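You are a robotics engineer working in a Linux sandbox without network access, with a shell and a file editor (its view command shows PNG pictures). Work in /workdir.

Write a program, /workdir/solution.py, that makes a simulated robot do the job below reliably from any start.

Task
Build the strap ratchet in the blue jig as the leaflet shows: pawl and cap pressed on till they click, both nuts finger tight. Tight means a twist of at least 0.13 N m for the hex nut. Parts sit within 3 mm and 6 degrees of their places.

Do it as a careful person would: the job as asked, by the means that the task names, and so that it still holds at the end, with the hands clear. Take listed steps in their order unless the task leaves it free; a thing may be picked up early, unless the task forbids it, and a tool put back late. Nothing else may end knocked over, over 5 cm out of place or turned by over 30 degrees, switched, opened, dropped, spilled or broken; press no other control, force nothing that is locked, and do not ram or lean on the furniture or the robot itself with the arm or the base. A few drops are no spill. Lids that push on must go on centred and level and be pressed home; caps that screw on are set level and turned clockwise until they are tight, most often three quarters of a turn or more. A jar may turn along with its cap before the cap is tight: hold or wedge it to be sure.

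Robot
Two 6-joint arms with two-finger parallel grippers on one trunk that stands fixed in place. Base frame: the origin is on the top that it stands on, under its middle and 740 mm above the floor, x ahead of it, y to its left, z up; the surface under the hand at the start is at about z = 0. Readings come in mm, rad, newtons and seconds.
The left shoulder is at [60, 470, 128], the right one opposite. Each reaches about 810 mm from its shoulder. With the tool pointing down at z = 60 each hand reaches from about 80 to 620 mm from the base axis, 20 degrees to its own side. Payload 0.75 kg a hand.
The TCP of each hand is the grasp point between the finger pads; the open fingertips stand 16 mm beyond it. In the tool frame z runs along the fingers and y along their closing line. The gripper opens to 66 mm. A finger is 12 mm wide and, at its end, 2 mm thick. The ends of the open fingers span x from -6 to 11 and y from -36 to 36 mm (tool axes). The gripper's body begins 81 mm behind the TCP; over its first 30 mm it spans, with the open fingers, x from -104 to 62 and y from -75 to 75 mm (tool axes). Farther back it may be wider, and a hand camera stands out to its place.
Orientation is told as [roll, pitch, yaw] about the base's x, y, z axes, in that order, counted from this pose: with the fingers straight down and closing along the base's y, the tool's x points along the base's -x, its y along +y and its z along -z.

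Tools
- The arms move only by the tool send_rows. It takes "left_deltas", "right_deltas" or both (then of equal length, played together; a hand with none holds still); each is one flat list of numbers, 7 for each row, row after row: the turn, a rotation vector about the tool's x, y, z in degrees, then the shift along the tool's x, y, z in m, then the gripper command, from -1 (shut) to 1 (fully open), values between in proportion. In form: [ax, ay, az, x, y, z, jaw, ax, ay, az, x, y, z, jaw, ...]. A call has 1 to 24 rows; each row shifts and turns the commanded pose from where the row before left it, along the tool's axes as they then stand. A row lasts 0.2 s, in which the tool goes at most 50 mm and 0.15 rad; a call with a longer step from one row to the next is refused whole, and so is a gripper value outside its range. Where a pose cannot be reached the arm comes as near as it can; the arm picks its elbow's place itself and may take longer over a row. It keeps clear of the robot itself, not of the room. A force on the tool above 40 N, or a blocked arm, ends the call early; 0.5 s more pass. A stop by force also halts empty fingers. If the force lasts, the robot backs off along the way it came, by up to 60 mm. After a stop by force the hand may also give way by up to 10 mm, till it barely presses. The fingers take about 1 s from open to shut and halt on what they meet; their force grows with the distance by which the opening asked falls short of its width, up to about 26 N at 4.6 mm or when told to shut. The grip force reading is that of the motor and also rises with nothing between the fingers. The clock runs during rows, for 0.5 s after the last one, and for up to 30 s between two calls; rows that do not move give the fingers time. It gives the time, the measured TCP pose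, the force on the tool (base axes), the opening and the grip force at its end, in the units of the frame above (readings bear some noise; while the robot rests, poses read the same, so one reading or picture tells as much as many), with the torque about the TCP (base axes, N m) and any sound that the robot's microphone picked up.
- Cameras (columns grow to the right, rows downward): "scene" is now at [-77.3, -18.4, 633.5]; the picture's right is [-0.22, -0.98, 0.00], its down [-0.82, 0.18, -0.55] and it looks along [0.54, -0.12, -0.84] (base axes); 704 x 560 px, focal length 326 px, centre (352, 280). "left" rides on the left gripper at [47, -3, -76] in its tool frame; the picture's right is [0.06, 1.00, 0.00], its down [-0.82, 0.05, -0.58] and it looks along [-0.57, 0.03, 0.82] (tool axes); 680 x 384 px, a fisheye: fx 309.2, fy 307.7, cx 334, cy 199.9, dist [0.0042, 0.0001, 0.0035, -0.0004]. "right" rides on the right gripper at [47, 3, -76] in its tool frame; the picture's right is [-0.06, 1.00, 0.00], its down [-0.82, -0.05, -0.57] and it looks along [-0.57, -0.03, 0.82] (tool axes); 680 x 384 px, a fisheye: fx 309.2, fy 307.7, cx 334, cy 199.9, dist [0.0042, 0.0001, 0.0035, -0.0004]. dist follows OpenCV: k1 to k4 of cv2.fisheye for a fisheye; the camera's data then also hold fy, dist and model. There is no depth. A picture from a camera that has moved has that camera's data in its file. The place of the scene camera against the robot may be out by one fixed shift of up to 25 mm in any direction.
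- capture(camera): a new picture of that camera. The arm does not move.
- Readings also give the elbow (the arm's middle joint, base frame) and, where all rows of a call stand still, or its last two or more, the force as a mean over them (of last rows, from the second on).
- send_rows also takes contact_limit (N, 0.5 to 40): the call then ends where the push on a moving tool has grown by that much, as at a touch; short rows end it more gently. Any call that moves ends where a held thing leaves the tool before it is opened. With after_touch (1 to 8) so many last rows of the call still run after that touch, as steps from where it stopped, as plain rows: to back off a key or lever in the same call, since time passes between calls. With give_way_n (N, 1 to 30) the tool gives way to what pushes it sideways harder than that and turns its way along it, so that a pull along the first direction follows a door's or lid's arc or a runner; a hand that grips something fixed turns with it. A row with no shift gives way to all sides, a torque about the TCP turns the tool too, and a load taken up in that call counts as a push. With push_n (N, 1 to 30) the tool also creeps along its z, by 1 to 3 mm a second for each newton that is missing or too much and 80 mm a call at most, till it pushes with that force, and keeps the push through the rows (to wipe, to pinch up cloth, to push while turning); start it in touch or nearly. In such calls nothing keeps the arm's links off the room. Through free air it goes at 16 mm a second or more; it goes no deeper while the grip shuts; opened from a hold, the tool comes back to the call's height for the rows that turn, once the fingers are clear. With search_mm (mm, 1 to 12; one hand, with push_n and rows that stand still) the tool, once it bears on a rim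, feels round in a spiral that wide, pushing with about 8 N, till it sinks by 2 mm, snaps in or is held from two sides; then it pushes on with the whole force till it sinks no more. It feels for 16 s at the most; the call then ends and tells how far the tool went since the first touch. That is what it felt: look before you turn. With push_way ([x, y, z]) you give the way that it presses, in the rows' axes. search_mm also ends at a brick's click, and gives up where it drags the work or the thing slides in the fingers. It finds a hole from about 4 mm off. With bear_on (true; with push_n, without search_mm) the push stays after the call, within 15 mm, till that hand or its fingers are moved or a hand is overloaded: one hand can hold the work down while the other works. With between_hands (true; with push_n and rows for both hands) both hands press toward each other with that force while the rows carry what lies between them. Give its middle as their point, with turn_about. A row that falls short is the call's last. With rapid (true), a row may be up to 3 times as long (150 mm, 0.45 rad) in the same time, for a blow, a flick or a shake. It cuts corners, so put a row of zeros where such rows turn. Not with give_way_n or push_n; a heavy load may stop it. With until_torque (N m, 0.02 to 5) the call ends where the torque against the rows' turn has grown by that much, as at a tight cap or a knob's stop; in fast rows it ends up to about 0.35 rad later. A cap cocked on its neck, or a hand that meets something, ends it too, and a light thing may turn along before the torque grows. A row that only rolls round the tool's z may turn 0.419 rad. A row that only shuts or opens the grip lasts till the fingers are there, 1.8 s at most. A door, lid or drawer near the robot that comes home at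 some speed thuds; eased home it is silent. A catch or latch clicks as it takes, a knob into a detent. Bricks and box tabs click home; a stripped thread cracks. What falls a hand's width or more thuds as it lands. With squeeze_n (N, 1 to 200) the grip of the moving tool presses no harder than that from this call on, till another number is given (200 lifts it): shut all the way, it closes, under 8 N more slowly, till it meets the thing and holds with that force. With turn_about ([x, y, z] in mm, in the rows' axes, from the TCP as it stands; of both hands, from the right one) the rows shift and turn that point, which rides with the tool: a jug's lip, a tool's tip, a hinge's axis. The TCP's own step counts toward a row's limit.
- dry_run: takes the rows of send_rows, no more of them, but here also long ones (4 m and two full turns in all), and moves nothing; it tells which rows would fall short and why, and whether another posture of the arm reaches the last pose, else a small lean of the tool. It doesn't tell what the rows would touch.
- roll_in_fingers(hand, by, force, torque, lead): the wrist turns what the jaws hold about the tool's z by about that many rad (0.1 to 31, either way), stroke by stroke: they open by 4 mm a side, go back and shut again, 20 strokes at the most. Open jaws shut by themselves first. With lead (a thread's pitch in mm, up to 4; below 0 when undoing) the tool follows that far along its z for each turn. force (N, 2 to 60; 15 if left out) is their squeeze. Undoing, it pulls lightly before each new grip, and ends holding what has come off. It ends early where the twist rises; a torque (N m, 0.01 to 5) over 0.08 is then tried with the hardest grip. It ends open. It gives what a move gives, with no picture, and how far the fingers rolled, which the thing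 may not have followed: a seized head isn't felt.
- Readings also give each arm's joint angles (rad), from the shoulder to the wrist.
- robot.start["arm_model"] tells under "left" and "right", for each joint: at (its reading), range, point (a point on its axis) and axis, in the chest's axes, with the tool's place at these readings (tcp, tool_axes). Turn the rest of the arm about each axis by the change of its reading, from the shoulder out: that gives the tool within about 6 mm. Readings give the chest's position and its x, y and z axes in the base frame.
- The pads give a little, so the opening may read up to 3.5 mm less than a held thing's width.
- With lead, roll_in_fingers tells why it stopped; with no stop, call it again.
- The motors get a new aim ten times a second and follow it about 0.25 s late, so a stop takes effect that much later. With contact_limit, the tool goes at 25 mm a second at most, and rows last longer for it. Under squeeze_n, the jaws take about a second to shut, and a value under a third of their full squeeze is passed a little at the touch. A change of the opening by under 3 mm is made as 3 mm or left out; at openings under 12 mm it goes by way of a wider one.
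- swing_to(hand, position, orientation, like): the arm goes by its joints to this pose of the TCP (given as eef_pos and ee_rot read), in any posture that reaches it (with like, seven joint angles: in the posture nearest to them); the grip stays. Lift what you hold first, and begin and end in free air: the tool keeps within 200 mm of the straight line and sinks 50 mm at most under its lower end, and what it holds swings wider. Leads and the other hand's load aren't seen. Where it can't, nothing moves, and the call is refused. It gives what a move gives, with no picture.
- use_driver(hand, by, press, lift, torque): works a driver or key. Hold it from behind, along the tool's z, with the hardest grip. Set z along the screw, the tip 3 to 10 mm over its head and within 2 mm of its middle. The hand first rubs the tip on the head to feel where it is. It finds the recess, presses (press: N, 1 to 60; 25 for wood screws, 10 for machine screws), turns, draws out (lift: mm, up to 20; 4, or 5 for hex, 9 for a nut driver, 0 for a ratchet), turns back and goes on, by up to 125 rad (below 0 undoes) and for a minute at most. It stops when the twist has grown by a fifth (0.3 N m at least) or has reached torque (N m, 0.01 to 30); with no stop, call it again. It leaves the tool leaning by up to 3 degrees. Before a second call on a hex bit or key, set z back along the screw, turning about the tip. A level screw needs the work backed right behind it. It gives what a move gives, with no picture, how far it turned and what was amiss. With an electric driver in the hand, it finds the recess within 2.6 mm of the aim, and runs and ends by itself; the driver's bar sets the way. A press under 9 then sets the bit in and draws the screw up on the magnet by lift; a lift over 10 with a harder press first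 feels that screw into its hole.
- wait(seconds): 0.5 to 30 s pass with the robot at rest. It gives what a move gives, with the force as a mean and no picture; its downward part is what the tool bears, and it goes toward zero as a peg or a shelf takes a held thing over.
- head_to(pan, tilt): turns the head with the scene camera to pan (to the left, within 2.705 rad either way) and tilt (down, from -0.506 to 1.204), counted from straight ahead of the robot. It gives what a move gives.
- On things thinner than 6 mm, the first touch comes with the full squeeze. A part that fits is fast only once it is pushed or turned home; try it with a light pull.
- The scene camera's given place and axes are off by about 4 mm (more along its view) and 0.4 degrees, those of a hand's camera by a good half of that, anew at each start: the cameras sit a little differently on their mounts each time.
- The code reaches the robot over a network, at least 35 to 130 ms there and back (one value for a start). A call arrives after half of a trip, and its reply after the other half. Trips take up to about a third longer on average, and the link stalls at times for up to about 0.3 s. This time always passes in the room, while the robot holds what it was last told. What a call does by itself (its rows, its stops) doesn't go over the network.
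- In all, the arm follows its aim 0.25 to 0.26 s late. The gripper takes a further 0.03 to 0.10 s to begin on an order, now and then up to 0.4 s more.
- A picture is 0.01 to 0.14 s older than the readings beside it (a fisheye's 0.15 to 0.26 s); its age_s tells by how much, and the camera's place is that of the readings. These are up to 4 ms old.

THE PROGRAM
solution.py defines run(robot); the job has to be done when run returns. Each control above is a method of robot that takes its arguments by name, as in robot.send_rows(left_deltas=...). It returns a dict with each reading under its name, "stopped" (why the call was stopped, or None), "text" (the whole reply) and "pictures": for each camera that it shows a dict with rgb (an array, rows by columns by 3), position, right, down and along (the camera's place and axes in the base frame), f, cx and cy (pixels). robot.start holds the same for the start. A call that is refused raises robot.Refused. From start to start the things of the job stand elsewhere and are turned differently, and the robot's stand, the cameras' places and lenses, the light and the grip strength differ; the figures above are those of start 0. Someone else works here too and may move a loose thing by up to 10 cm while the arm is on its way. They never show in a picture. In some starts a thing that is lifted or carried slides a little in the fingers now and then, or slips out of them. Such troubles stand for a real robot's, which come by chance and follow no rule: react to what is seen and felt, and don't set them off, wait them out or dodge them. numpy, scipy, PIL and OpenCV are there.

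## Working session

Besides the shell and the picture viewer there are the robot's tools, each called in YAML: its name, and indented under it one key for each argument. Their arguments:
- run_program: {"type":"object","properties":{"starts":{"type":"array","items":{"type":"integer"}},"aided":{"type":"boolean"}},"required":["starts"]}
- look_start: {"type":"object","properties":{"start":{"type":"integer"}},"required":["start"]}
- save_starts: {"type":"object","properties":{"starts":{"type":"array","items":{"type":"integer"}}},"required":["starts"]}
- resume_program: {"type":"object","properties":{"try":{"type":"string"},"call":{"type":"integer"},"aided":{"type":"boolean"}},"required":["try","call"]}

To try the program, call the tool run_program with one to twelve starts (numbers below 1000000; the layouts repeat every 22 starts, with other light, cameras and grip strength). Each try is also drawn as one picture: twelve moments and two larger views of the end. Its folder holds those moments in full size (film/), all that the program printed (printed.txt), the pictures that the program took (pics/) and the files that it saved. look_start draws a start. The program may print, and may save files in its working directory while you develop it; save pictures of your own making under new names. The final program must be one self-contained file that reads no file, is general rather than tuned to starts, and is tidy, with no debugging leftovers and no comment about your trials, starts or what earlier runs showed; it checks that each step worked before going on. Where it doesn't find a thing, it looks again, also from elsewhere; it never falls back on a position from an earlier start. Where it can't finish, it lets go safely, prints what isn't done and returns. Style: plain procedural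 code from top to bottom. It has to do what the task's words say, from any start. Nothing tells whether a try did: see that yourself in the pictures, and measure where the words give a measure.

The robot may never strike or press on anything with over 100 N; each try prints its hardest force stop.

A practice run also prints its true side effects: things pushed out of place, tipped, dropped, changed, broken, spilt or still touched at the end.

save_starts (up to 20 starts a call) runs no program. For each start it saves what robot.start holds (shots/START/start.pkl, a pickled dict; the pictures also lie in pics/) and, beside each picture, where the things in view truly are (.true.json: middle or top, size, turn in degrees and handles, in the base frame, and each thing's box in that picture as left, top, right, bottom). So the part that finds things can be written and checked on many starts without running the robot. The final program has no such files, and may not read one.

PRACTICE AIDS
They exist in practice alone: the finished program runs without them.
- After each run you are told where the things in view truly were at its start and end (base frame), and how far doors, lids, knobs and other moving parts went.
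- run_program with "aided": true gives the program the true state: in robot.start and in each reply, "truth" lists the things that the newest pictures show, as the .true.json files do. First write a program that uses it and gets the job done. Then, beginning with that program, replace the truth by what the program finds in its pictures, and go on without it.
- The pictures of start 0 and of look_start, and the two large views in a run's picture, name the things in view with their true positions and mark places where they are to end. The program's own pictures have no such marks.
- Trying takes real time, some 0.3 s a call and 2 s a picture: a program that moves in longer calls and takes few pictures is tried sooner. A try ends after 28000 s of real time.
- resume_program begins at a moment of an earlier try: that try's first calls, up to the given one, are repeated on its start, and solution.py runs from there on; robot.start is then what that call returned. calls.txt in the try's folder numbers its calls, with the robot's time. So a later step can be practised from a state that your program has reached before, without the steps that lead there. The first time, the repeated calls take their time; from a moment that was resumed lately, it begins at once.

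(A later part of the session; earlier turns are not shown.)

```bash
cd /workdir && cat src/c_arm.py src/d_look.py
```

```text
# ---------------------------------------------------------------- the arms
# The joints' zero points are off by some degrees. `told` poses are as the robot reads and takes them; all other poses
# are corrected by the offsets that calibrate() finds.

UPPER_ARM, FOREARM, HAND = 305.94, 299.9, 199.7
DOWN = np.diag([-1.0, 1, -1])
OPEN = 66.0
LIMITS = np.array([3.03, 1.41, 2.89, 3.03, 2.18, 3.03])
# How far ahead each joint has to be asked when it turns forward and back. Shoulder and elbow sag and have much play,
# so the tool comes to its place only where both turn forward at the end.
AHEAD_ON, AHEAD_BACK = np.array([[0, -3, -3, 0, 0, 0], [0, -36, -20, 0, 0, 0]]) / 1000

robot = None
arms = {}
cell = SimpleNamespace(sounds="")


class Trouble(Exception):
    """A step did not go as it should, and may be tried again."""


class Failure(Exception):
    """The job cannot go on."""


def forward(arm, q):
    """The tool's pose at these joint angles."""
    return (pose(arm.shoulder, q[0] * Z) @ pose(turn=q[1] * Y) @ pose(UPPER_ARM * Z, q[2] * Y)
            @ pose(FOREARM * Z, q[3] * Z) @ pose(turn=q[4] * Y) @ pose(HAND * Z, q[5] * Z))


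def joints(arm, T):
    """The joint angles, elbow up, for a pose of the tool or for each of many."""
    wrist = T[..., :3, 3] - HAND * T[..., :3, 2] - arm.shoulder
    waist, slope = np.arctan2(wrist[..., 1], wrist[..., 0]), np.arctan2(size(wrist[..., :2]), wrist[..., 2])
    far = size(wrist)
    upper = slope - np.arccos(np.minimum((UPPER_ARM ** 2 + far ** 2 - FOREARM ** 2) / (2 * UPPER_ARM * far), 1))
    fore = slope + np.arccos(np.minimum((FOREARM ** 2 + far ** 2 - UPPER_ARM ** 2) / (2 * FOREARM * far), 1))
    R = Rotation.from_euler("yz", np.c_[np.ravel(fore), np.ravel(waist)]).inv().as_matrix()
    R = R.reshape(T[..., :3, :3].shape) @ T[..., :3, :3]
    return np.array([waist, upper, fore - upper, np.arctan2(R[..., 1, 2], R[..., 0, 2]),
                     np.arccos(np.clip(R[..., 2, 2], -1, 1)), np.arctan2(R[..., 2, 1], -R[..., 2, 0])])


def strain(arm, T):
    """How ill a pose, or each of many, suits the arm: infinite where it is out of reach."""
    _, shoulder, elbow, twist, wrist, roll = np.abs(joints(arm, T))
    fits = (shoulder < 1.36) & (elbow > 0.3) & (elbow < 2.8) & (twist < 1.5) & (abs(wrist - 1.2) < 0.9) & (roll < 2.9)
    cost = 3 * (1.2 - elbow).clip(0) ** 2 + 3 * (elbow - 2.3).clip(0) + (roll - 2.4).clip(0)
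    return np.where(fits, cost + 0.5 * twist ** 2 + 0.03 * roll ** 2, np.inf)


def told_pose(reply, hand):
    return pose(reply[hand + "_eef_pos"], Rotation.from_euler("xyz", reply[hand + "_ee_rot"]).as_matrix() @ DOWN)


def tool(arm):
    """Where the tool is."""
    return forward(arm, joints(arm, arm.told) + arm.offsets)


def goal(arm):
    """Where the tool is asked to be."""
    return forward(arm, joints(arm, arm.aim) + arm.offsets)


def set_up(start):
    cell.reply = start
    for hand in ("left", "right"):
        told = told_pose(start, hand)
        shoulder = start["chest position"] + np.array(start["arm_model"][hand]["point"][1], float)
        mount = inv(told) @ camera_pose(start["pictures"][hand])
        arms[hand] = SimpleNamespace(hand=hand, side=np.sign(shoulder[1]), shoulder=shoulder, told=told, aim=told,
                                     offsets=np.zeros(6), told_mount=mount, mount=mount, jaw=OPEN,
                                     opening=start[hand + "_width"], held=None, grasp=None)
    for arm in arms.values():
        aim_anew(arm)
    cell.furniture = [(POLE, np.eye(4))] + [(ARM_BASE, pose(arm.shoulder * [1, 1, 0])) for arm in arms.values()]
    cell.assembly, cell.built, cell.loose, cell.stands, cell.sightings = JIG, [], [], [], []


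def take_in(reply, arm=None):
    """Notes the readings of a reply. Returns whether the arm's move was cut short."""
    for each in arms.values():
        each.told, each.opening = told_pose(reply, each.hand), reply[each.hand + "_width"]
        each.force = np.array(reply[each.hand + "_force"], float)
    cell.reply = reply
    cell.sounds += reply.get("heard") or ""
    short = bool(reply["stopped"]) or any("out of reach" in key for key in reply)
    if short and arm:
        arm.aim, arm.unsure = arm.told, True
    return short


def aim_anew(arm):
    """Asks for the pose that is read. After a stop or a push it is not known to the millimetre what was asked last."""
    position, orientation = cell.reply[arm.hand + "_eef_pos"], cell.reply[arm.hand + "_ee_rot"]
    arm.aim, arm.unsure = arm.told, False
    take_in(robot.swing_to(hand=arm.hand, position=position, orientation=orientation,
                           like=cell.reply[arm.hand + "_joint angles"]))


def rows_for(arm, start, aims):
    rows = []
    for a, b in zip([start] + aims, aims):
        step = six(inv(a) @ b)
        rows += [*np.degrees(step[3:]), *step[:3] / 1000, 2 * arm.jaw / OPEN - 1]
    return {arm.hand + "_deltas": [float(value) for value in rows]}


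def send(arm, path, rest=2, **options):
    """Leads the tool through these poses, one to a row, and lets it come to rest. Returns whether it got there."""
    aims = [forward(arm, np.clip(joints(arm, T) - arm.offsets, -3.03, LIMITS)) for T in path + path[-1:] * rest]
    while aims:
        reply = robot.send_rows(**rows_for(arm, arm.aim, aims[:24]), **options)
        arm.aim, aims = aims[:24][-1], aims[24:]
        short = take_in(reply, arm)
        if arm.held and (arm.opening < arm.held.width - 5 or "left the tool" in (reply["stopped"] or "")):
            name, arm.held, cell.spot = arm.held.name, None, tool(arm)[:3, 3]
            raise Trouble(f"the {name} slipped out of the fingers")
        if short:
            return False
    return True


def straight(a, b, step=30.0):
    """Poses along the straight line from a to b."""
    turn = turn_of(inv(a) @ b)
    n = int(max(size(b[:3, 3] - a[:3, 3]) / step, size(turn) / 0.12)) + 1
    return [moved(a @ pose(turn=turn * k / n), (b[:3, 3] - a[:3, 3]) * k / n) for k in range(1, n + 1)]


def thinned(path, step):
    """The poses, one to a row, that follow a path."""
    steps = [six(inv(p) @ q) for p, q in zip(path, path[1:])]
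    effort = np.cumsum([0] + [max(size(s[:3]) / step, size(s[3:]) / 0.12) + 1e-6 for s in steps])
    poses = []
    for k in np.interp(np.linspace(0, effort[-1], int(effort[-1]) + 2)[1:], effort, np.arange(len(path))):
        i = min(int(k), len(steps) - 1)
        poses.append(path[i] @ pose(steps[i][:3] * (k - i), steps[i][3:] * (k - i)))
    return poses


def move(arm, T, step=30.0, **options):
    return send(arm, straight(goal(arm), T, step), **options)


def shift(arm, by, step=30.0, **options):
    return move(arm, moved(goal(arm), by), step, **options)


def follow(arm, path, rest=2):
    """Leads the tool along the path from where it is. Each joint is asked to run ahead by as much as it trails."""
    qs, aims = np.array([joints(arm, T) for T in [tool(arm)] + path]), [goal(arm)]
    turns = np.diff(qs, axis=0)
    for q, turn in zip(qs, np.vstack([turns[:1], turns])):
        back = AHEAD_BACK * [1, size((forward(arm, q)[:3, 3] - arm.shoulder)[:2]) / 500, 1, 1, 1, 1]
        aims += straight(aims[-1], forward(arm, q + np.where(turn > 0, AHEAD_ON, back)), 46)
    if not send(arm, aims[1:], rest):
        raise Trouble(f"the {arm.hand} arm was stopped on its way")


def set_jaw(arm, opening, **options):
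    arm.jaw = float(np.clip(opening, 0, OPEN))
    send(arm, [goal(arm)], **options)


def raised(arm, T, height):
    """The pose above T at this height, swung and drawn in so far that the shoulder turns forward on the way down."""
    up = max(height - T[2, 3], 0)
    most, inward = joints(arm, T)[1] - 0.0007 * min(up, 50) + 1e-6, unit((arm.shoulder - T[:3, 3]) * [1, 1, 0])
    T = moved(T, up * Z)
    for _ in range(900):
        _, shoulder, elbow, _, wrist, _ = joints(arm, T)
        if elbow > 0.25 and shoulder < most and wrist < 2.11:
            break
        share = np.clip(up / 40 - 1.5, 0, 1) * (wrist < 2.11)
        T = moved(about(T[:3, 3], 0.002 * (1 - 0.7 * share) * np.cross(Z, inward)) @ T, share * inward)
    return T


def descent(arm, T, height):
    """The poses, one to a row, down from this height to T, slowing down at the end."""
    return [raised(arm, T, T[2, 3] + up) for up in [*np.arange(height - T[2, 3], 40, -18), 30, 18, 9, 3, 0]]


def come_to(arm, T):
    """Comes down to T, from a little above it."""
    if arm.unsure:
        rise(arm, 25)
    path = descent(arm, T, tool(arm)[2, 3])
    follow(arm, straight(tool(arm), path[0], 12) + path[1:])


def rise(arm, by):
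    now = tool(arm)
    follow(arm, thinned([raised(arm, now, now[2, 3] + z) for z in np.linspace(0, by, 12)], 12))
    if arm.unsure:
        aim_anew(arm)


def route(arm, a, b, height, tuck):
    """The poses up from a, across at this height by an even turn of the joints, and down to b. With tuck the hand is
    drawn in toward the shoulder by that share on the way."""
    up, down = [raised(arm, a, z) for z in np.linspace(a[2, 3], max(height, a[2, 3]), 12)], descent(arm, b, height)
    ends, across = [np.r_[joints(arm, T), T[2, 3]] for T in (up[-1], down[0])], []
    for k in np.linspace(0, 1, 40):
        *q, z = ends[0] + (ends[1] - ends[0]) * k
        T = forward(arm, q)
        inward = (arm.shoulder - T[:3, 3]) * [1, 1, 0] * tuck * min(1, 6 * k, 6 - 6 * k)
        across.append(raised(arm, moved(T, (z - T[2, 3]) * Z + inward), 0))
    return thinned([a] + up, 25) + thinned(across, 36) + down[1:]


def leeway(arm, path, enough=25.0):
    """How far the hand and what it holds stay from the furniture at each pose of a path."""
    points = gripper_points(arm.jaw)
    if arm.held:
        points = np.r_[points, apply(arm.grasp, arm.held.shape["corners"])]
    return np.array([clearance(apply(T, points), cell.furniture, enough) for T in path])


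def travel(arm, T, height=170.0):
    """Goes up, across with the hand and what it holds above this height, and down to T, round the furniture."""
    if arm.held:
        height = max(height, 145 + max(U[2, 3] - apply(U @ arm.grasp, arm.held.shape["corners"])[:, 2].min()
                                       for U in (tool(arm), T)))
    if size((T - tool(arm))[:2, 3]) < 20 and size(turn_of(inv(T) @ tool(arm))) < 0.15:
        return follow(arm, straight(tool(arm), T, 14))
    routes, enough = [], leeway(arm, [tool(arm), T]).min() - 2
    for more, tuck in ((0, 0), (0, 0.15), (60, 0), (0, 0.3), (60, 0.3), (140, 0)):
        path = route(arm, tool(arm), T, height + more, tuck)
        routes.append((leeway(arm, path).min(), path))
        if routes[-1][0] >= enough:
            break
    gap, path = max(routes, key=lambda found: found[0])
    if len(routes) > 1: say("   route", len(routes), "gap %.0f of %.0f" % (gap, enough))  #D
    if gap < min(enough, 3):
        raise Trouble(f"the {arm.hand} arm finds no free way")
    follow(arm, path)


def park(arm):
    turn = Rotation.from_euler("z", arm.side * 0.45).as_matrix() @ DOWN
    travel(arm, pose(arm.shoulder * [1, 1, 0] + (230, arm.side * 110, 260), turn))


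def use(arm):
    """Gets the other arm out of this one's way."""
    for other in arms.values():
        if other is not arm and tool(other)[1, 3] * other.side < 560:
            park(other)


def steer(arm, T, point):
    """One small move of the tool's `point` toward where it lies at T: sideways by the wrist, down by the shoulder."""
    now = tool(arm)
    q, asked, to, used = joints(arm, now), joints(arm, goal(arm)), apply(T, point), [1, 3, 4, 5]

    def miss(turns):
        U = forward(arm, q + turns)
        return np.r_[to - apply(U, point), turn_of(T @ inv(U))[2]]

    need = np.zeros(6)
    rates = np.array([miss(need) - miss(1e-4 * e) for e in np.eye(6)[used]]).T * 1e4
    need[used] = np.linalg.solve(rates, miss(need))
    if need[1] < 0.001:
        need[1], need[3:] = 0, np.linalg.solve(rates[[0, 1, 3], 1:], miss(0)[[0, 1, 3]])
    else:
        need[1] += max(q[1] - asked[1] - 0.008, 0)
    return move(arm, forward(arm, asked + need), 8)


def wiggle(arm, radius):
    """Leads the fingertips round in a small circle, by the wrist."""
    start, angles = goal(arm), np.arange(14) * np.pi / 4
    turns = radius / HAND * np.minimum(angles / 2 + 0.5, 1)[:, None] * np.c_[np.cos(angles), np.sin(angles), 0 * angles]
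    send(arm, [start @ about(-HAND * Z, turn) for turn in turns] + [start])


def lag(arm):
    """How far the tool stays above where it is asked to be: a measure of how hard it bears on something."""
    return tool(arm)[2, 3] - goal(arm)[2, 3]


# ---------------------------------------------------------------- measuring

def look(arm):
    """A new picture of the hand's camera, with the camera's pose and the fingers that hide a part of it."""
    time.sleep(0.15)
    picture = robot.capture(camera=arm.hand)["pictures"][arm.hand]
    return dict(picture, hand=arm.hand, joints=joints(arm, arm.told), eye=tool(arm) @ arm.mount,
                cover=fingers(inv(arm.mount), arm.opening))


def before_camera(picture, things):
    return picture["cover"] + [(part, inv(picture["eye"]) @ T) for part, T in things]


def sheen(picture, T):
    """The share of the spool's shaft, at T before the camera, that has a pale ridge. When it lies, its sides mirror
    the table and have weak edges."""
    axis, across = apply(T, np.arange(16, 95, 4)[:, None] * Z), unit(np.cross(T[:3, 3], T[:3, 2]))
    uv = pixels(picture, axis[:, None] + np.array([-17, -8.5, 8.5, 17, -4, 0, 4])[:, None] * across)
    blue, shown = sample(picture["rgb"][..., 2].astype(np.float32), uv), in_picture(picture, uv).all(1)
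    paler = blue[:, 4:].max(1)[:, None] > [1.25, 1.08, 1.08, 1.25] * blue[:, :4]
    return paler.mean(1) ** 2 @ shown / max(shown.sum(), 1)


def measure(picture, part, T, doubt, others=(), reaches=(5, 3, 2), start=None):
    """Fits a part that is expected at T. Returns its pose, the covariance and the share of its edges found."""
    view = inv(picture["eye"])
    fit, covariance, found = refine(picture, part, view @ (T if start is None else start),
                                    before_camera(picture, others), view @ T, doubt, reaches)
    if part is LYING_SPOOL and found:
        found = 0.4 * found + 0.65 * sheen(picture, fit)
    return picture["eye"] @ fit, covariance, found


def gradients(picture):
    """The products of the picture's slopes, from which the contrast across any direction follows."""
    tones = tones_of(picture)
    if "slopes" not in latest:
        soft = cv2.GaussianBlur(tones, (0, 0), 1.2)
        gx, gy = (cv2.Sobel(soft, cv2.CV_32F, *order) / 8 for order in ((1, 0), (0, 1)))
        latest["slopes"] = np.dstack([(gx * gx).sum(2), 2 * (gx * gy).sum(2), (gy * gy).sum(2)])
    return latest["slopes"]


def search(picture, part, guesses, reach, others=()):
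    """Slides each guess over the picture by up to `reach` pixels. Returns scores and poses, the best first."""
    steps = np.arange(-reach, reach + 1, 2.0)
    slides = np.array(list(product(steps, steps)))
    cover, results = before_camera(picture, others), []
    for guess in guesses:
        T = inv(picture["eye"]) @ guess
        points, tangents = visible_edges(picture, part, T, cover)
        if len(points) < 8:
            continue
        some = np.linspace(0, len(points) - 1, min(len(points), 130 if reach else 900)).astype(int)
        uv, n, lengths = project_edges(picture, T, points[some], tangents[some])
        slopes = sample(gradients(picture), uv + slides[:, None])
        contrast = np.sqrt(np.einsum("ijk,jk->ij", slopes, np.c_[n[:, 0] ** 2, n.prod(1), n[:, 1] ** 2]).clip(0))
        scores = contrast / (contrast + 0.03) @ lengths / lengths.sum()
        middle = apply(T, points.mean(0))
        ways = np.cross(unit(middle), [X, Y])
        rates = pixels(picture, middle + np.cross(ways, middle) * 1e-3) - pixels(picture, middle)
        turn = np.linalg.solve(rates.T * 1e3, slides[scores.argmax()]) @ ways
        results.append((scores.max(), picture["eye"] @ pose(turn=turn) @ T))
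    return sorted(results, key=lambda result: -result[0])


def nearer(picture, T, middle, factor):
    """The pose with its point `middle` at another distance from the camera."""
    return moved(T, (apply(T, middle) - picture["eye"][:3, 3]) * (factor - 1))


# ---------------------------------------------------------------- calibration

def overview():
    """Finds the blue jig and the leaflet's page with the scene camera, to within some centimetres."""
    for pan, tilt in ((0, 1.0), (0.3, 0.9), (-0.3, 0.9)):
        robot.head_to(pan=pan, tilt=tilt)
        time.sleep(0.2)
        picture = robot.capture(camera="scene")["pictures"]["scene"]
        keep("scene", dict(picture, eye=camera_pose(picture)))  #D
        cell.jig = cell.jig_guess = jig_in_scene(picture)
        if cell.jig is not None:
            cell.furniture.append((LEAFLET, leaflet_in_scene(picture)))
            return
    raise Trouble("the jig is not in sight")


def scene_values(picture, image, points):
    return sample(image, pixels(picture, apply(inv(camera_pose(picture)), points)))


def jig_in_scene(picture):
    grid = np.stack(np.meshgrid(np.arange(100, 560, 2.0), np.arange(-400, 400, 2.0), 12.0), -1)[:, :, 0]
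    red, green, blue = np.moveaxis(scene_values(picture, picture["rgb"], grid).astype(float), -1, 0)
    count, labels = cv2.connectedComponents(((blue > 1.2 * red) & (blue > 1.05 * green)).astype(np.uint8))
    for k in range(1, count):
        middle, sides, angle = cv2.minAreaRect(grid[labels == k][:, :2].astype(np.float32))
        if 240 < max(sides) < 330 and 55 < min(sides) < 130:
            yaw = wrap(np.radians(angle + 90 * (sides[1] > sides[0])) + np.pi / 2, np.pi) - np.pi / 2
            return flat(*middle, 0, yaw) @ pose(-7 * X)
    return None


def leaflet_in_scene(picture):
    """The pose at which the page is white inside its border and not outside of it."""
    tones = cv2.GaussianBlur(tones_of(picture), (0, 0), 1.5)
    paper = (tones[..., 0] - 2.5 * np.abs(tones[..., 1])).clip(0.3, 1.2)
    inner, outer = (loop(np.array([(-210, -97, 0), (210, -97, 0), (210, 37, 265), (-210, 37, 265)])
                         + k * np.array([(1, 0.45, 0.9), (-1, 0.45, 0.9), (-1, -0.45, -0.9), (1, -0.45, -0.9)]))[::9, :3]
                    for k in (7, -7))
    places = np.array(list(product(range(420, 800, 6), range(-400, 400, 6), [0])))
    best = (-np.inf, None)
    for yaw in np.radians(np.arange(-114, -65, 3)):
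        inside, outside = (scene_values(picture, paper, places[:, None] + apply(flat(0, 0, 0, yaw), points)).mean(1)
                           for points in (inner, outer))
        k = np.argmax(inside - outside)
        best = max(best, ((inside - outside)[k], flat(*places[k], yaw)), key=lambda result: result[0])
    return best[1]


def viewpoint(arm, point, yaw, distance, lean=0.0, aside=0.0, slant=0.3):
    """A tool pose from which the camera sees the point at this distance, `slant` rad off the tool's axis, swung
    toward the shoulder as far as the arm and the furniture ask; None if there is none."""
    R = Rotation.from_euler("xyz", (aside, -lean, yaw)).as_matrix() @ DOWN
    wish = pose(point - R @ (arm.mount[:3, 3] + distance * np.array([-np.sin(slant), 0, np.cos(slant)])), R)
    for swing in np.arange(0, 0.8, 0.1):
        T = raised(arm, about(point, swing * np.cross(unit((point - arm.shoulder) * [1, 1, 0]), Z)) @ wish, 150)
        if strain(arm, T) < np.inf and leeway(arm, [T], 40)[0] > 30:
            return T
    return None


def bearing(arm, point):
    return np.arctan2(*(point - arm.shoulder)[1::-1])


def find_mount(arm, pictures):
    """Finds the camera's place on the gripper from the open fingertips."""
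    tips, told, results = fingertips_shape(arm.opening), inv(arm.told_mount), []
    for picture in pictures:
        picture = dict(picture, eye=np.eye(4), cover=[])
        guess = search(picture, tips, [moved(told, k * Z) for k in (-6, -3, 0, 3, 6)], 22)[0][1]
        guess = pose(guess[:3, 3], told[:3, :3])
        fit, _, found = measure(picture, tips, told, spread(3.5, 0.003), reaches=(6, 4, 2), start=guess)
        results.append((found, six(inv(told) @ fit)))
    fit = np.median([fit for found, fit in results if found >= np.median([r[0] for r in results])], 0)
    arm.tip_mount = arm.mount = inv(told @ pose(fit[:3], fit[3:]))


def fit_arms():
    """Fits the joints' offsets, the cameras' mounts and the jig's pose to all the sightings of the jig."""
    doubts = np.r_[25, 25, 3, 0.1, np.tile([0.015] * 3 + [0.04] * 3 + [0.5] * 3 + [0.003] * 3, 2)]

    def unpack(u):
        v = u * doubts
        cell.jig = flat(*(cell.jig_guess[:3, 3] + v[:3]), yaw_of(cell.jig_guess) + v[3])
        for arm, w in zip(arms.values(), v[4:].reshape(2, 12)):
            arm.offsets, arm.mount = w[:6], getattr(arm, "tip_mount", arm.told_mount) @ pose(w[6:9], w[9:])

    def misses(u):
        unpack(u)
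        return np.concatenate([u] + [
            weight @ six(inv(forward(arms[hand], q + arms[hand].offsets) @ arms[hand].mount @ seen) @ cell.jig)
            for hand, q, seen, weight in cell.sightings])

    unpack(least_squares(misses, np.zeros(len(doubts)), loss="soft_l1", f_scale=2, ftol=1e-4).x)


def sight_jig(arm, picture, sure):
    """Adds the jig's pose in this picture to the sightings."""
    turns, factors = ((0,), (1,)) if sure else (np.arange(-3, 4) * 0.03, (0.93, 0.965, 1, 1.035, 1.07))
    fits = []
    for way in (0,) if cell.sightings else HALF_TURNS:
        guesses = [nearer(picture, cell.jig @ about(7 * X, (a + way) * Z), 15 * Z, k) for a in turns for k in factors]
        fits += [measure(picture, JIG, T, spread(20, 0.15), reaches=(7, 5, 3, 2))
                 for _, T in search(picture, JIG, guesses, 30 if sure else 64)[:3]]
    T, covariance, found = max(fits, key=lambda fit: fit[2], default=(None, None, 0))
    say("sight", arm.hand, np.array([fit[2] for fit in fits])); keep("sight", picture)  #D
    if found > 0.6:
        if T[:3, 0] @ cell.jig_guess[:3, 0] < 0:
            cell.jig_guess = cell.jig_guess @ about(7 * X, np.pi * Z)
        weight = np.linalg.cholesky(np.linalg.inv(covariance + spread(0.5, 0.003))).T
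        cell.sightings.append((arm.hand, joints(arm, arm.told), inv(picture["eye"]) @ T, weight))
        fit_arms()
    return found > 0.6


def calibrate(arm):
    """Looks at the jig from several sides to learn the arm's offsets."""
    pictures, seen = [], 0
    for yaw, lean, aside, distance in ((0, 0, 0, 290), (0.9, 0.2, 0, 240), (0.3, -0.15, 0.3, 220), (-0.9, 0.2, 0, 240),
                                       (-0.3, 0.5, -0.3, 220), (0, 0.1, 0, 200)):
        middle = apply(cell.jig, (7, 0, 15))
        T = viewpoint(arm, middle, bearing(arm, middle) / 2 + yaw, distance, lean, aside)
        if T is not None:
            travel(arm, T)
            pictures.append(look(arm))
            seen += sight_jig(arm, pictures[-1], seen > 1)
    if seen < 3:
        raise Trouble(f"the {arm.hand} camera does not find the jig")
    find_mount(arm, pictures)
    fit_arms()
    return pictures
```

```bash
cd /workdir && cat src/e_find.py src/f_plan.py
```

```text
# ---------------------------------------------------------------- finding the parts

# The least and the most brightness, red over green and green over blue of a paint.
STEEL, BLACK = ((0.6, -0.2, -0.08), (9, 0.3, 0.3)), ((0, -0.2, -0.15), (1.05, 0.3, 0.3))
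BRASS, ORANGE, RED = ((0.4, -0.1, 0.45), (9, 0.65, 2)), ((0.3, 0.7, 0.33), (9, 2, 2)), ((0.3, 0.55, -0.3), (9, 2, 0.33))
LYING = np.pi / 2

# Per part: its paint, the height and radii of its rings, the turns in which it looks different, and the tilts and
# spins with which it may rest when it does not stand. A part that could pass for a piece of another comes after it.
LOOKS = {
    "lower handle arm": (STEEL, 4, (11.45, 20), np.arange(36) * np.pi / 18, []),
    "lower frame plate": (BRASS, 4, (11.45, 21), np.arange(36) * np.pi / 18, []),
    "upper frame plate": (BRASS, 4, (11.45, 21), np.arange(36) * np.pi / 18, []),
    "upper handle arm": (STEEL, 4, (11.45, 20), np.arange(36) * np.pi / 18, []),
    "wheel": (STEEL, 4, (11.4, 23), np.arange(36) * np.pi / 36, []),
    "spool": (STEEL, 9.8, (15,), np.arange(8) * np.pi / 8, [(LYING + 0.05, np.pi / 2)]),
    "grip": (ORANGE, 70, (6.2, 13.9), [0], [(LYING, 0)]),
    "sleeve": (BRASS, 54, (6.3, 9.45), [0], [(LYING, 0)]),
    "pawl": (RED, 12.9, (3.1, 8.9), ANY_TURN, [(LYING, 1.72), (LYING, -0.95)]),
    "cap": (BLACK, 11, (15.35,), [0], [(0.45, 0), (LYING, 0)]),
    "nut": (STEEL, 12, (6, 10.2), ANY_TURN[:4], list(product((0.4, 0.75), (0, np.pi / 6))) + [(LYING, np.pi / 6)]),
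}
TABLE = np.array([(x, y, 0) for x in range(0, 650, 30) for y in range(-630, 631, 30)
                  if np.hypot(x - 60, abs(y) - 470) < 680], float)
SKINS = {name: skin(part, 3) for name, part in SHAPES.items()}

# Where the parts lie on their stands.
STANDS = ((BOARD, [("wheel", flat(x, 0, 21, a)) for x in (-60, 40) for a in HALF_TURNS]),
          (REST, [("lower handle arm", flat(-57.5, 110, 21, 0)), ("lower frame plate", flat(50, 35, 21, np.pi)),
                  ("upper frame plate", flat(50, -40, 21, np.pi)), ("upper handle arm", flat(-57.5, -115, 21, 0))]))


def standing(without=None):
    """All that stands on the table, as pairs of shape and pose."""
    return (cell.furniture + [(cell.assembly, cell.jig)]
            + [(part.shape, part.pose) for part in cell.loose if part is not without])


def forget(part):
    cell.loose = [other for other in cell.loose if other is not part]


def painted(tones, paint):
    colours = np.concatenate([tones[..., :1], tones[..., 1:] / (tones[..., :1] + 0.1)], -1)
    return ((colours > paint[0]) & (colours < paint[1])).all(-1)


def from_above(picture):
    """The picture as a camera in its place would take it looking straight down: the rays, the tones and the edges,
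    as vectors that turn twice as fast as the edges do."""
    tones = tones_of(picture)
    if "above" not in latest:
        steps = np.arange(-340, 340) / 300
        rays = np.stack(np.meshgrid(steps, steps, -1.0), -1)[:, :, 0]
        uv = pixels(picture, rays @ picture["eye"][:3, :3])
        inside = in_picture(picture, uv) & (size(rays) < 1.55)
        crop = np.ix_(inside.any(1), inside.any(0))
        tones = sample(tones, uv[crop])
        gx, gy = (cv2.Sobel(tones, cv2.CV_32F, *order) / 8 for order in ((1, 0), (0, 1)))
        edges = np.array([(gx * gx - gy * gy).sum(2), 2 * (gx * gy).sum(2)])
        edges *= inside[crop] / (np.hypot(*edges) + (0.03 * (tones[..., 0] + 0.3)) ** 2)
        latest["above"] = rays[crop], tones, edges
    return latest["above"]


def best_spots(picture, scores, least, z):
    """The points at the height z where the scores, seen from above, have their peaks and nothing known stands."""
    eye, peaks = picture["eye"][:3, 3], (scores == cv2.dilate(scores, np.ones((21, 21)))) & (scores > least)
    points = eye + from_above(picture)[0][peaks][np.argsort(-scores[peaks])] * (eye[2] - z)
    points = points[~hidden(apply(inv(picture["eye"]), points), np.zeros(3), before_camera(picture, standing()))][:8]
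    known = [(part.shape, part.pose) for part in cell.loose]
    return [point for point in points if clearance(point[None], known) > 0][:4]


def ring_spots(picture, radii, z):
    radii = np.array(radii) * 300 / (picture["eye"][2, 3] - z)
    x, y = np.meshgrid(*[np.arange(-int(radii.max()) - 3, int(radii.max()) + 4)] * 2)
    band = sum(np.exp(-((np.hypot(x, y) - r) / 1.2) ** 2) / r for r in radii)
    kernels = np.array([x * x - y * y, 2 * x * y]) * band / band.sum() / (x * x + y * y + 1e-6)
    scores = sum(cv2.filter2D(edges, -1, kernel) for edges, kernel in zip(from_above(picture)[2], kernels))
    return best_spots(picture, scores, 0.42 if len(radii) > 1 else 0.28, z)


def paint_spots(picture, paint):
    _, tones, edges = from_above(picture)
    share, detail, *common = (cv2.GaussianBlur(image.astype(np.float32), (0, 0), 2000 / picture["eye"][2, 3])
                              for image in (painted(tones, paint), np.hypot(*edges), *edges))
    return best_spots(picture, share * (detail - np.hypot(*common)), 0.03, 10)


def middle_of(part):
    return apply(part.pose, part.shape["middle"])


def lowest(name, T):
    return apply(T, SHAPES[name]["corners"])[:, 2].min()


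def shape_at(name, T):
    return LYING_SPOOL if name == "spool" and tilt_of(T) > 1 else SHAPES[name]


def fit_part(picture, name, T, things, tilt=0.005):
    """Fits a loose part from a rough pose, trying its turns. Returns the pose and the share of its edges found."""
    part, doubt = shape_at(name, T), restate(spread(8, [tilt, tilt, 0.25]), pose(turn=T[:3, :3].T))
    best = measure(picture, part, T, doubt, things, (6, 4, 2))
    if name in ("spool", "wheel") and tilt_of(T) < 1 and best[2] > 0.4:
        turned = search(picture, part, [best[0] @ pose(turn=k * np.pi / 14 * Z) for k in range(-7, 7)], 0, things)
        best = max([best] + [measure(picture, part, U, doubt, things, (4, 2)) for _, U in turned[:2]],
                   key=lambda fit: fit[2])
    return best[0], best[2]


def at_rest(name, T):
    """The pose T, righted or laid flat where it is nearly so."""
    tilt = tilt_of(T)
    rest = 0 if tilt < 0.6 else tilt if tilt < 1.2 else LYING + 0.05 * (name == "spool")
    return about(apply(T, SHAPES[name]["middle"]), (rest - tilt) * unit(np.cross(Z, T[:3, 2]))) @ T


def fit_resting(picture, name, T, things):
    """Fits a loose part that stands or lies flat, or leans where that fits much better."""
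    held, sure = fit_part(picture, name, at_rest(name, T), things)
    free, found = fit_part(picture, name, T, things, 0.15)
    leans = found > sure + 0.15 and size(turn_of(free @ inv(held))[:2]) > 0.06
    return (free, found) if leans else (at_rest(name, held), sure)


def paint_shows(picture, name, T, others=()):
    """The share of the part at T that is in view, if the picture has the part's paint there; else 0."""
    points = apply(inv(picture["eye"]) @ T, SKINS[name])
    uv = pixels(picture, points)
    shown = in_picture(picture, uv) & ~hidden(points, np.zeros(3), before_camera(picture, others))
    return shown.any() and shown.mean() * painted(np.median(sample(tones_of(picture), uv[shown]), 0), LOOKS[name][0])


def likeness(picture, name, T, found):
    """How well the picture shows the part at T, of whose edges that share was found."""
    part, shown = shape_at(name, T), paint_shows(picture, name, T)
    if shown < 0.6 or clearance(apply(T, SKINS[name]), [(JIG, cell.jig)], 0) < -4:
        return 0.0
    upper = dict(part, edges=part["edges"][part["edges"][:, 2] > 4.5])
    if len(upper["edges"]) and found > 0.6 and tilt_of(T) < 1:
        if measure(picture, upper, T, spread(0.3, 0.003), reaches=(2,))[2] < 0.55:
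            return 0.0
    return found + 0.08 * ("lower" in name) - 0.2 * (1 - shown)


def upright_finds(picture, name):
    """The score, name, pose and camera's place for each place where the picture may show the part standing."""
    (_, height, radii, turns, _), finds = LOOKS[name], []
    floor = 14 if height == 4 else 4
    for spot in ring_spots(picture, radii, floor + height):
        for _, T in search(picture, SHAPES[name], [flat(*spot[:2], floor, a) for a in turns], 0)[:1]:
            T, found = fit_part(picture, name, T, standing())
            finds.append((likeness(picture, name, T, found), name, levelled(T), picture["eye"][:3, 3]))
    return finds


def judge(picture, name, T):
    """The same for one rough pose."""
    T, found = fit_resting(picture, name, T, standing())
    return likeness(picture, name, T, found) * (-12 < lowest(name, T) < 30), name, T, picture["eye"][:3, 3]


def tipped_finds(picture, name, T):
    """The same for the poses near a rough one, also tipped a little, as on the edge of a stand."""
    guesses = [T @ about(SHAPES[name]["middle"], turn) for turn in product((0, 0.13, -0.13), (0, 0.13, -0.13), [0])]
    return [judge(picture, name, U) for U in [T] + [U for _, U in search(picture, shape_at(name, T), guesses, 24)[:3]]]


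def fallen_finds(picture, name, spots):
    """The same for the part lying or leaning at these spots, a long one also with either of its ends there."""
    part, finds = SHAPES[name], []
    ends = np.unique(np.array([-1, 0, 1]) * max(part["middle"][2] - 12, 0))
    stances = [pose(turn=Rotation.from_euler("ZYZ", (a, *stance)).as_matrix()) @ pose(end * Z - part["middle"])
               for a in np.arange(0, 2 * np.pi, 0.131 if len(ends) > 1 else 0.262) for stance in LOOKS[name][4]
               for end in ends]
    for spot in spots if stances else ():
        guesses = [moved(T, (*spot[:2], -lowest(name, T))) for T in stances]
        reach = int(3500 / size(spot - picture["eye"][:3, 3]))
        finds += [judge(picture, name, T) for _, T in search(picture, shape_at(name, stances[0]), guesses, reach)[:4]]
    return finds


def sort_out(finds, names, least):
    """The parts of these names that the finds show, each in a place of its own, and the names that are left."""
    parts, names = [], list(names)
    for score, name, T, eye in sorted(finds, key=lambda find: (list(LOOKS).index(find[1]), -find[0])):
        if name in names and score > least:
            middle = apply(T, [SHAPES[name]["middle"]])
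            others = cell.furniture + [(part.shape, part.pose) for part in cell.loose + parts]
            if clearance(middle, others) > 8 and not hidden(middle, eye, others)[0]:
                parts.append(SimpleNamespace(name=name, shape=SHAPES[name], pose=T))
                parts[-1].score = score  #D
                names.remove(name)
    return parts, names


def in_view(picture, points):
    """Which points of the table the picture shows from near and from steeply above."""
    local, cover = apply(inv(picture["eye"]), points), before_camera(picture, cell.furniture)
    seen = in_picture(picture, pixels(picture, local), 28) & (size(local) < min(1.3 * picture["eye"][2, 3], 450))
    for aside in (-22 * X, 22 * X, 22 * Y):
        seen[seen] = ~hidden(local[seen] + aside, np.zeros(3), cover)
    return seen


def find_stands(pictures):
    """Finds the board and the rest from the parts that lie on them."""
    for stand, slots in STANDS:
        guesses = [levelled(part.pose @ inv(slot)) for part in cell.loose for name, slot in slots if name == part.name]
        if guesses:
            points = apply(guesses[0], skin(stand, 40))
            views = sorted(pictures, key=lambda picture: -in_view(picture, points).sum())[:3]
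            fits = [[measure(picture, stand, T, spread([3, 3, 1], [0.002, 0.002, 0.02]), standing(), (6, 3))
                     for picture in views] for T in guesses]
            say("stand", np.array([sum(fit[2] for fit in some) for some in fits]))  #D
            T = max(max(fits, key=lambda some: sum(fit[2] for fit in some)), key=lambda fit: fit[2])[0]
            cell.stands.append((stand, flat(*T[:2, 3], 0, yaw_of(T))))


def list_views(lens):
    """The poses from which the hands can look down on the table, each with the points of it that it shows."""
    cell.views = []
    for arm, far, angle, turn in product(arms.values(), range(170, 600, 100), np.arange(-0.7, 1.8, 0.35), (0, 1.3, -1.3)):
        heading = -arm.side * angle
        T = viewpoint(arm, apply(flat(*arm.shoulder[:2], 0, heading), far * X), heading + turn, 330, slant=0.2)
        if T is not None and passable(arm, T):
            seen = in_view(dict(lens, eye=T @ arm.mount, cover=fingers(inv(arm.mount), OPEN)), TABLE)
            cell.views.append(SimpleNamespace(hand=arm.hand, pose=T, seen=seen, worth=1.0))


def look_from(arm, T):
    use(arm)
    arm.jaw = OPEN
    travel(arm, T)
    return look(arm)


def look_at(point, distance, arm=None):
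    """A picture of the point from near, taken with this arm if it can, else with the nearer one."""
    for arm in sorted(arms.values(), key=lambda each: (each is not arm, size(point - each.shoulder))):
        for turn in (0, 0.8, -0.8, 1.6, -1.6):
            T = viewpoint(arm, point, bearing(arm, point) + turn, distance, slant=0.25)
            if T is not None and passable(arm, T):
                return look_from(arm, T)
    return None


def sweep(names, unseen, pictures):
    """Adds to the pictures till the parts are found standing or the unseen points of the table have been seen.
    Returns the names of those not found, and all the finds."""
    finds, tried, hand = [], set(), None
    for picture in pictures:
        unseen = unseen & ~in_view(picture, TABLE)
    while True:
        parts, missing = sort_out(finds, names, 0.77)
        jobs = [job for job in product(range(len(pictures)), sorted(missing)) if job not in tried]
        view = max(cell.views, key=lambda view: (view.seen & unseen).sum() * view.worth * (1 + (view.hand == hand)))
        if jobs:
            tried.add(jobs[0])
            finds += upright_finds(pictures[jobs[0][0]], jobs[0][1])
        elif missing and (view.seen & unseen).sum() > 2:
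            pictures.append(look_from(arms[view.hand], view.pose))
            keep("scan", pictures[-1])  #D
            hand, view.worth, unseen = view.hand, view.worth / 3, unseen & ~view.seen & ~in_view(pictures[-1], TABLE)
        else:
            cell.loose += parts
            say("sweep", len(pictures), "unseen", unseen.sum(), "missing", missing, " ".join("%s %.2f" % (p.name[:7], p.score) for p in parts))  #D
            return missing, finds


def look_closer(name, hints, pictures, least):
    """Takes a near look at the hints, and where the pictures may show the part lying or leaning. Returns whether it
    is found."""
    for picture in pictures if LOOKS[name][4] else ():
        hints = hints + fallen_finds(picture, name, paint_spots(picture, LOOKS[name][0]))
    for hint in sort_out(hints, [name] * 5, 0.6)[0]:
        picture = look_at(middle_of(hint), 190)
        if picture:
            finds = tipped_finds(picture, name, hint.pose) + upright_finds(picture, name)
            finds += fallen_finds(picture, name, [middle_of(hint)])
            parts = sort_out(finds, [name], np.clip(least + 0.78 - hint.score, 0.58, least))[0]
            say("hint", name, "%.2f" % hint.score, middle_of(hint), "near", " ".join("%.2f/%.0f" % (f[0], 57.3 * tilt_of(f[2])) for f in finds)); keep("hint", picture, name=name, T=(parts or [hint])[0].pose)  #D
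            if parts:
                cell.loose += parts
                return True
    return False


def seek(names, near=None, pictures=()):
    """Finds the parts of these names: first round the point `near`, then all over the table."""
    rounds = [(160, 0.78)] * (near is not None) + [(np.inf, 0.78), (np.inf, 0.68)]
    for radius, least in rounds:
        pictures = list(pictures)
        names, finds = sweep(names, size((TABLE - (0 if near is None else near))[:, :2]) < radius, pictures)
        if not cell.stands:
            find_stands(pictures)
        names, pictures = [name for name in names if not look_closer(name, finds, pictures, least)], ()
        if not names:
            return
    raise Failure("not found: " + ", ".join(names))


# ---------------------------------------------------------------- choosing a grasp

LEANS = (0, 0.17, -0.17, 0.35, -0.35, 0.52, -0.52)
# With other leans these parts would hide their seats from the camera.
FINE_LEANS = {"spool": LEANS[:6], "lower handle arm": LEANS[:4] + LEANS[5:6], "pawl": LEANS[:5], "nut": (0,)}
STEEP_LEANS = tuple(side * lean for lean in (0.7, 0.85, 1.0, 1.3, 1.57, 1.85) for side in (1, -1))

# Per part: the point between the pads, the height of the fingertips, the width there and the tool's turns on the part.
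GRASPS = {
    "spool": ((0, 0, 36), 24, 22, [a for a in ANY_TURN if abs(np.sin(a)) < 0.8]),
    "lower handle arm": ((115, 0, 28), 16, 12, [a for a in ANY_TURN if abs(np.sin(a)) > 0.9]),
    "wheel": ((0, 0, 2), -3.5, 48, [a + np.pi / 14 for a in np.arange(14) * np.pi / 7]),
    "lower frame plate": ((24, 0, 46), 34, 34, HALF_TURNS),
    "grip": ((0, 0, 30), 18, 28, ANY_TURN),
    "sleeve": ((0, 0, 28), 16, 19, ANY_TURN),
    "upper frame plate": ((46, 0, 2), -4, 37, HALF_TURNS),
    "upper handle arm": ((52, 0, 2), -4, 36, HALF_TURNS),
    "cap": ((0, 0, 7), 2.5, 31, ANY_TURN),
    "pawl": ((0, 0, 8.5), 4.5, 18, [a for a in ANY_TURN if np.cos(a + 0.35) < -0.8]),
    "nut": ((0, 0, 7), 2.5, 19, np.arange(6) * np.pi / 3),
}
PAD_X, TIP_Z = 3.8, 15.8


def grasp_pose(point, tips, turn, lean, pad=PAD_X):
    """The tool's pose that has the point between the pads and the lowest corner of the fingertips at this height, or
    no lower where the tool leans far."""
    corner = 5.2 * abs(np.sin(lean)) + 1.5 * (abs(lean) > 1.2)
    beyond = (point[2] - tips - corner) / np.cos(lean) if abs(lean) < 0.6 else 6
    height = max(point[2], tips + corner + beyond * np.cos(lean))
    return flat(*point[:2], height, turn) @ pose(turn=-lean * Y) @ pose(turn=DOWN) @ pose((-pad, 0, beyond - TIP_Z))


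def passable(arm, T):
    """Whether the arm keeps clear of its own base and of the camera's pole round this pose."""
    if joints(arm, T)[2] < 2.3 and size(T[:2, 3]) > 200:
        return True
    if size(T[:2, 3]) < 200 and leeway(arm, descent(arm, T, 200)).min() < 8:
        return False
    T = moved(T, 4 * unit((arm.shoulder - T[:3, 3]) * [1, 1, 0]) - 5 * Z)
    over, there = (joints(arm, U) - arm.offsets for U in (raised(arm, T, 200), T))
    aims = [forward(arm, q) for q in [*np.linspace(joints(arm, arm.aim), over, 6)[1:], there]]
    answer = robot.dry_run(**rows_for(arm, arm.aim, aims))["text"]
    return "fall short" not in answer or "other arm" in answer


def room(T, opening, things, rise=60):
    """How far the gripper stays from the things on its way straight down to T."""
    points = apply(T, gripper_points(opening))
    if points[:, 2].min() < -4 or apply(T, BODY_SKIN)[:, 2].min() < 8:
        return 0
    return clearance(np.vstack([points + z * Z for z in np.linspace(0, rise, 4)]), things, 12)


def grasps(name, leans, T):
    """The tool's poses on a part that is taken or set down at the height and with the tilt of T."""
    point, tips, _, turns = GRASPS[name]
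    if tips < 0 and T[2, 3] < 15:
        tips, leans = -0.5, [lean for lean in leans if abs(lean) < 0.2 or tilt_of(T) > 0.3]
    if tilt_of(T) > 1.2:
        turns = np.arctan2(T[2, 1], T[2, 0]) + HALF_TURNS
    return np.array([grasp_pose(point, tips, turn, lean, 0 if name == "nut" and not lean else PAD_X)
                     for turn, lean in product(turns, leans)])


def awkward_grasps(name, T):
    """Grasps that are good enough to get a part out of a tight spot: toward an end, at any turn, or canted."""
    half = SHAPES[name]["middle"][2]
    if tilt_of(T) > 1.2:
        ends = [0] + [k * half - GRASPS[name][0][2] for k in (0.4, 1.6) if half > 25]
        return np.array([pose(along * Z) @ G for along in ends for G in grasps(name, LEANS + STEEP_LEANS, T)])
    if name in ("spool", "pawl"):
        return np.array([pose(turn=a * Z) @ G for a in ANY_TURN[::6] for G in grasps(name, LEANS[:5], T)])
    return np.array([pose(along * X) @ G @ about(TIP_Z * Z, cant * X) for G in grasps(name, LEANS[:3], T)
                     for along in ((0, -25, 32) if "upper" in name else (0,)) for cant in (0, 0.13, -0.13, 0.25, -0.25)])


def effort(arm, places, holds, rise):
    """How ill it suits the arm to come down on each of the places (rows) with each of the grasps (columns)."""
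    T = np.array(places)[:, None] @ holds
    lean, cant = np.arccos(np.clip(-T[..., 2, 2], -1, 1)), np.abs(T[..., 2, 1])
    return strain(arm, T) + strain(arm, moved(T, rise * Z)) + np.where(lean < 1.1, 1.25 * lean + 3 * cant, np.inf)


def weariness(arm, poses):
    """A due for each of the poses that the hand has tried in vain, or nearly so, more than once in this step."""
    count = np.zeros(len(poses))
    for T in (T for hand, T in cell.tried if hand == arm.hand):
        alike = (poses[:, :3, :3] * T[:3, :3]).sum((1, 2)) > 2.95
        count += (size(poses[:, :3, 3] - T[:3, 3]) < 30) * (1 + alike)
    return (count - 2).clip(0)


def jaw_for(part):
    """How far the fingers open to come down round the part."""
    return OPEN if 0.1 < tilt_of(part.pose) < 1.2 and part.shape["middle"][2] > 25 else min(GRASPS[part.name][2] + 12, OPEN)


def plan(part, holds, places, dues, rise):
    """The best way to take the part with one of the grasps to one of the places, each with its due, from `rise` above.
    Returns its cost, and the arm, the grasp and the place."""
    hands, width = list(arms.values()), GRASPS[part.name][2]
    costs = np.array([effort(arm, [part.pose], holds, 35) + effort(arm, places, holds, rise)
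                      + weariness(arm, part.pose @ holds) + np.reshape(dues, (-1, 1)) for arm in hands])
    things, best, rooms = standing(part) + cell.stands, (np.inf, None), {}
    for h, p, g in zip(*np.unravel_index(np.argsort(costs, None), costs.shape)):
        arm, P, G = hands[h], places[p], holds[g]
        if costs[h, p, g] >= best[0]:
            break
        if (h, g) not in rooms:
            gap = room(part.pose @ G, jaw_for(part), things)
            rooms[h, g] = gap if gap > 1 and passable(arm, part.pose @ G) else 0
        if rooms[h, g] and costs[h, p, g] + 6 / rooms[h, g] - 0.5 < best[0]:
            gap = min(rooms[h, g], 3 + room(P @ G, min(width + 8, OPEN), things, rise))
            if gap > 3 or gap == rooms[h, g]:
                if costs[h, p, g] + 6 / gap - 0.5 < best[0] and passable(arm, P @ G):
                    best = (costs[h, p, g] + 6 / gap - 0.5, (arm, G, P))
    return best


def free_spots(part, stance):
    """The poses in which the part, tilted as in `stance`, rests clear of everything on the table, each with a due for
    being near something or far away."""
    middle = apply(stance, part.shape["middle"])
    stance = moved(stance, -np.r_[middle[:2], lowest(part.name, stance)])
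    things, outline, spots, dues = standing(part) + cell.stands, skin(part.shape, 12), [], []
    for x, y in product(range(125, 520, 35), range(-420, 421, 35)):
        for yaw in ANY_TURN[::2] if clearance(np.array([(x, y, 5)]), things) > 20 else ():
            gap = clearance(apply(flat(x, y, 0, yaw) @ stance, outline), things, 60)
            if gap > 18:
                spots.append(flat(x, y, 0, yaw) @ stance)
                far = size(((x, y, 0) - middle_of(part))[:2])
                dues.append(40 / gap + far / 500 + 2 * (far < 25))
    return np.array(spots), np.array(dues)


def relay_spots(part, stance, holds, places, dues, rise):
    """The free spots that best suit going on with one of the grasps to one of the places, and their dues."""
    spots, own = free_spots(part, stance)
    costs = np.array([(effort(arm, places, holds, rise) + dues[:, None]).min(0) + effort(arm, spots, holds, 35)
                      for arm in arms.values()]).min(0)
    own += costs.min(1)
    some, things = np.argsort(own)[:500], standing(part) + cell.stands
    for k in some if tilt_of(stance) > 1.2 else ():
        own[k] += 5 * (room(spots[k] @ holds[costs[k].argmin()], OPEN, things) < 8)
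    return spots[some], own[some]


def plans(part, places, rise):
    """The best ways to take the part to one of the places: straight there, else to stand on the table first, else to
    lie or stand better on it before that."""
    name, tilt, dues = part.name, tilt_of(part.pose), np.zeros(len(places))
    leans = FINE_LEANS.get(name, LEANS)
    yield plan(part, grasps(name, leans, part.pose), places, dues, rise)
    spots, dues = relay_spots(part, np.eye(4), grasps(name, leans, np.eye(4)), places, dues, rise)
    holds = grasps(name, LEANS + STEEP_LEANS * int(tilt > 0.3), pose(turn=part.pose[:3, :3]))
    yield plan(part, holds, spots, dues, 25)
    if tilt > 1.2:
        spots, dues = relay_spots(part, at_rest(name, part.pose), holds, spots, dues, 25)
    yield plan(part, awkward_grasps(name, part.pose), moved(spots, 6 * Z), dues, 25)


def choose(name, places, rise):
    """The part of this name that gets to one of the places best, the stops that it needs on the table, and the way.
    Where a part lies and both its ends are alike, either may count as its top."""
    options = []
    for part in (part for part in cell.loose if part.name == name):
        either_end = name in ("grip", "sleeve", "nut") and tilt_of(part.pose) > 1.2
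        for T in [part.pose] + [part.pose @ about(part.shape["middle"], np.pi * X)] * int(either_end):
            part.pose = T
            for stops, (cost, way) in enumerate(plans(part, places, rise)):
                options.append((cost + 3 * stops + size(T[:3, 3] - places[0][:3, 3]) / 500, T, part, stops, way))
                if cost < 6:
                    break
    _, T, part, stops, way = min(options, key=lambda option: option[0])
    part.pose = T
    if not way:
        forget(part)
        raise Trouble(f"no hand can get at the {name}")
    return part, stops, way
```

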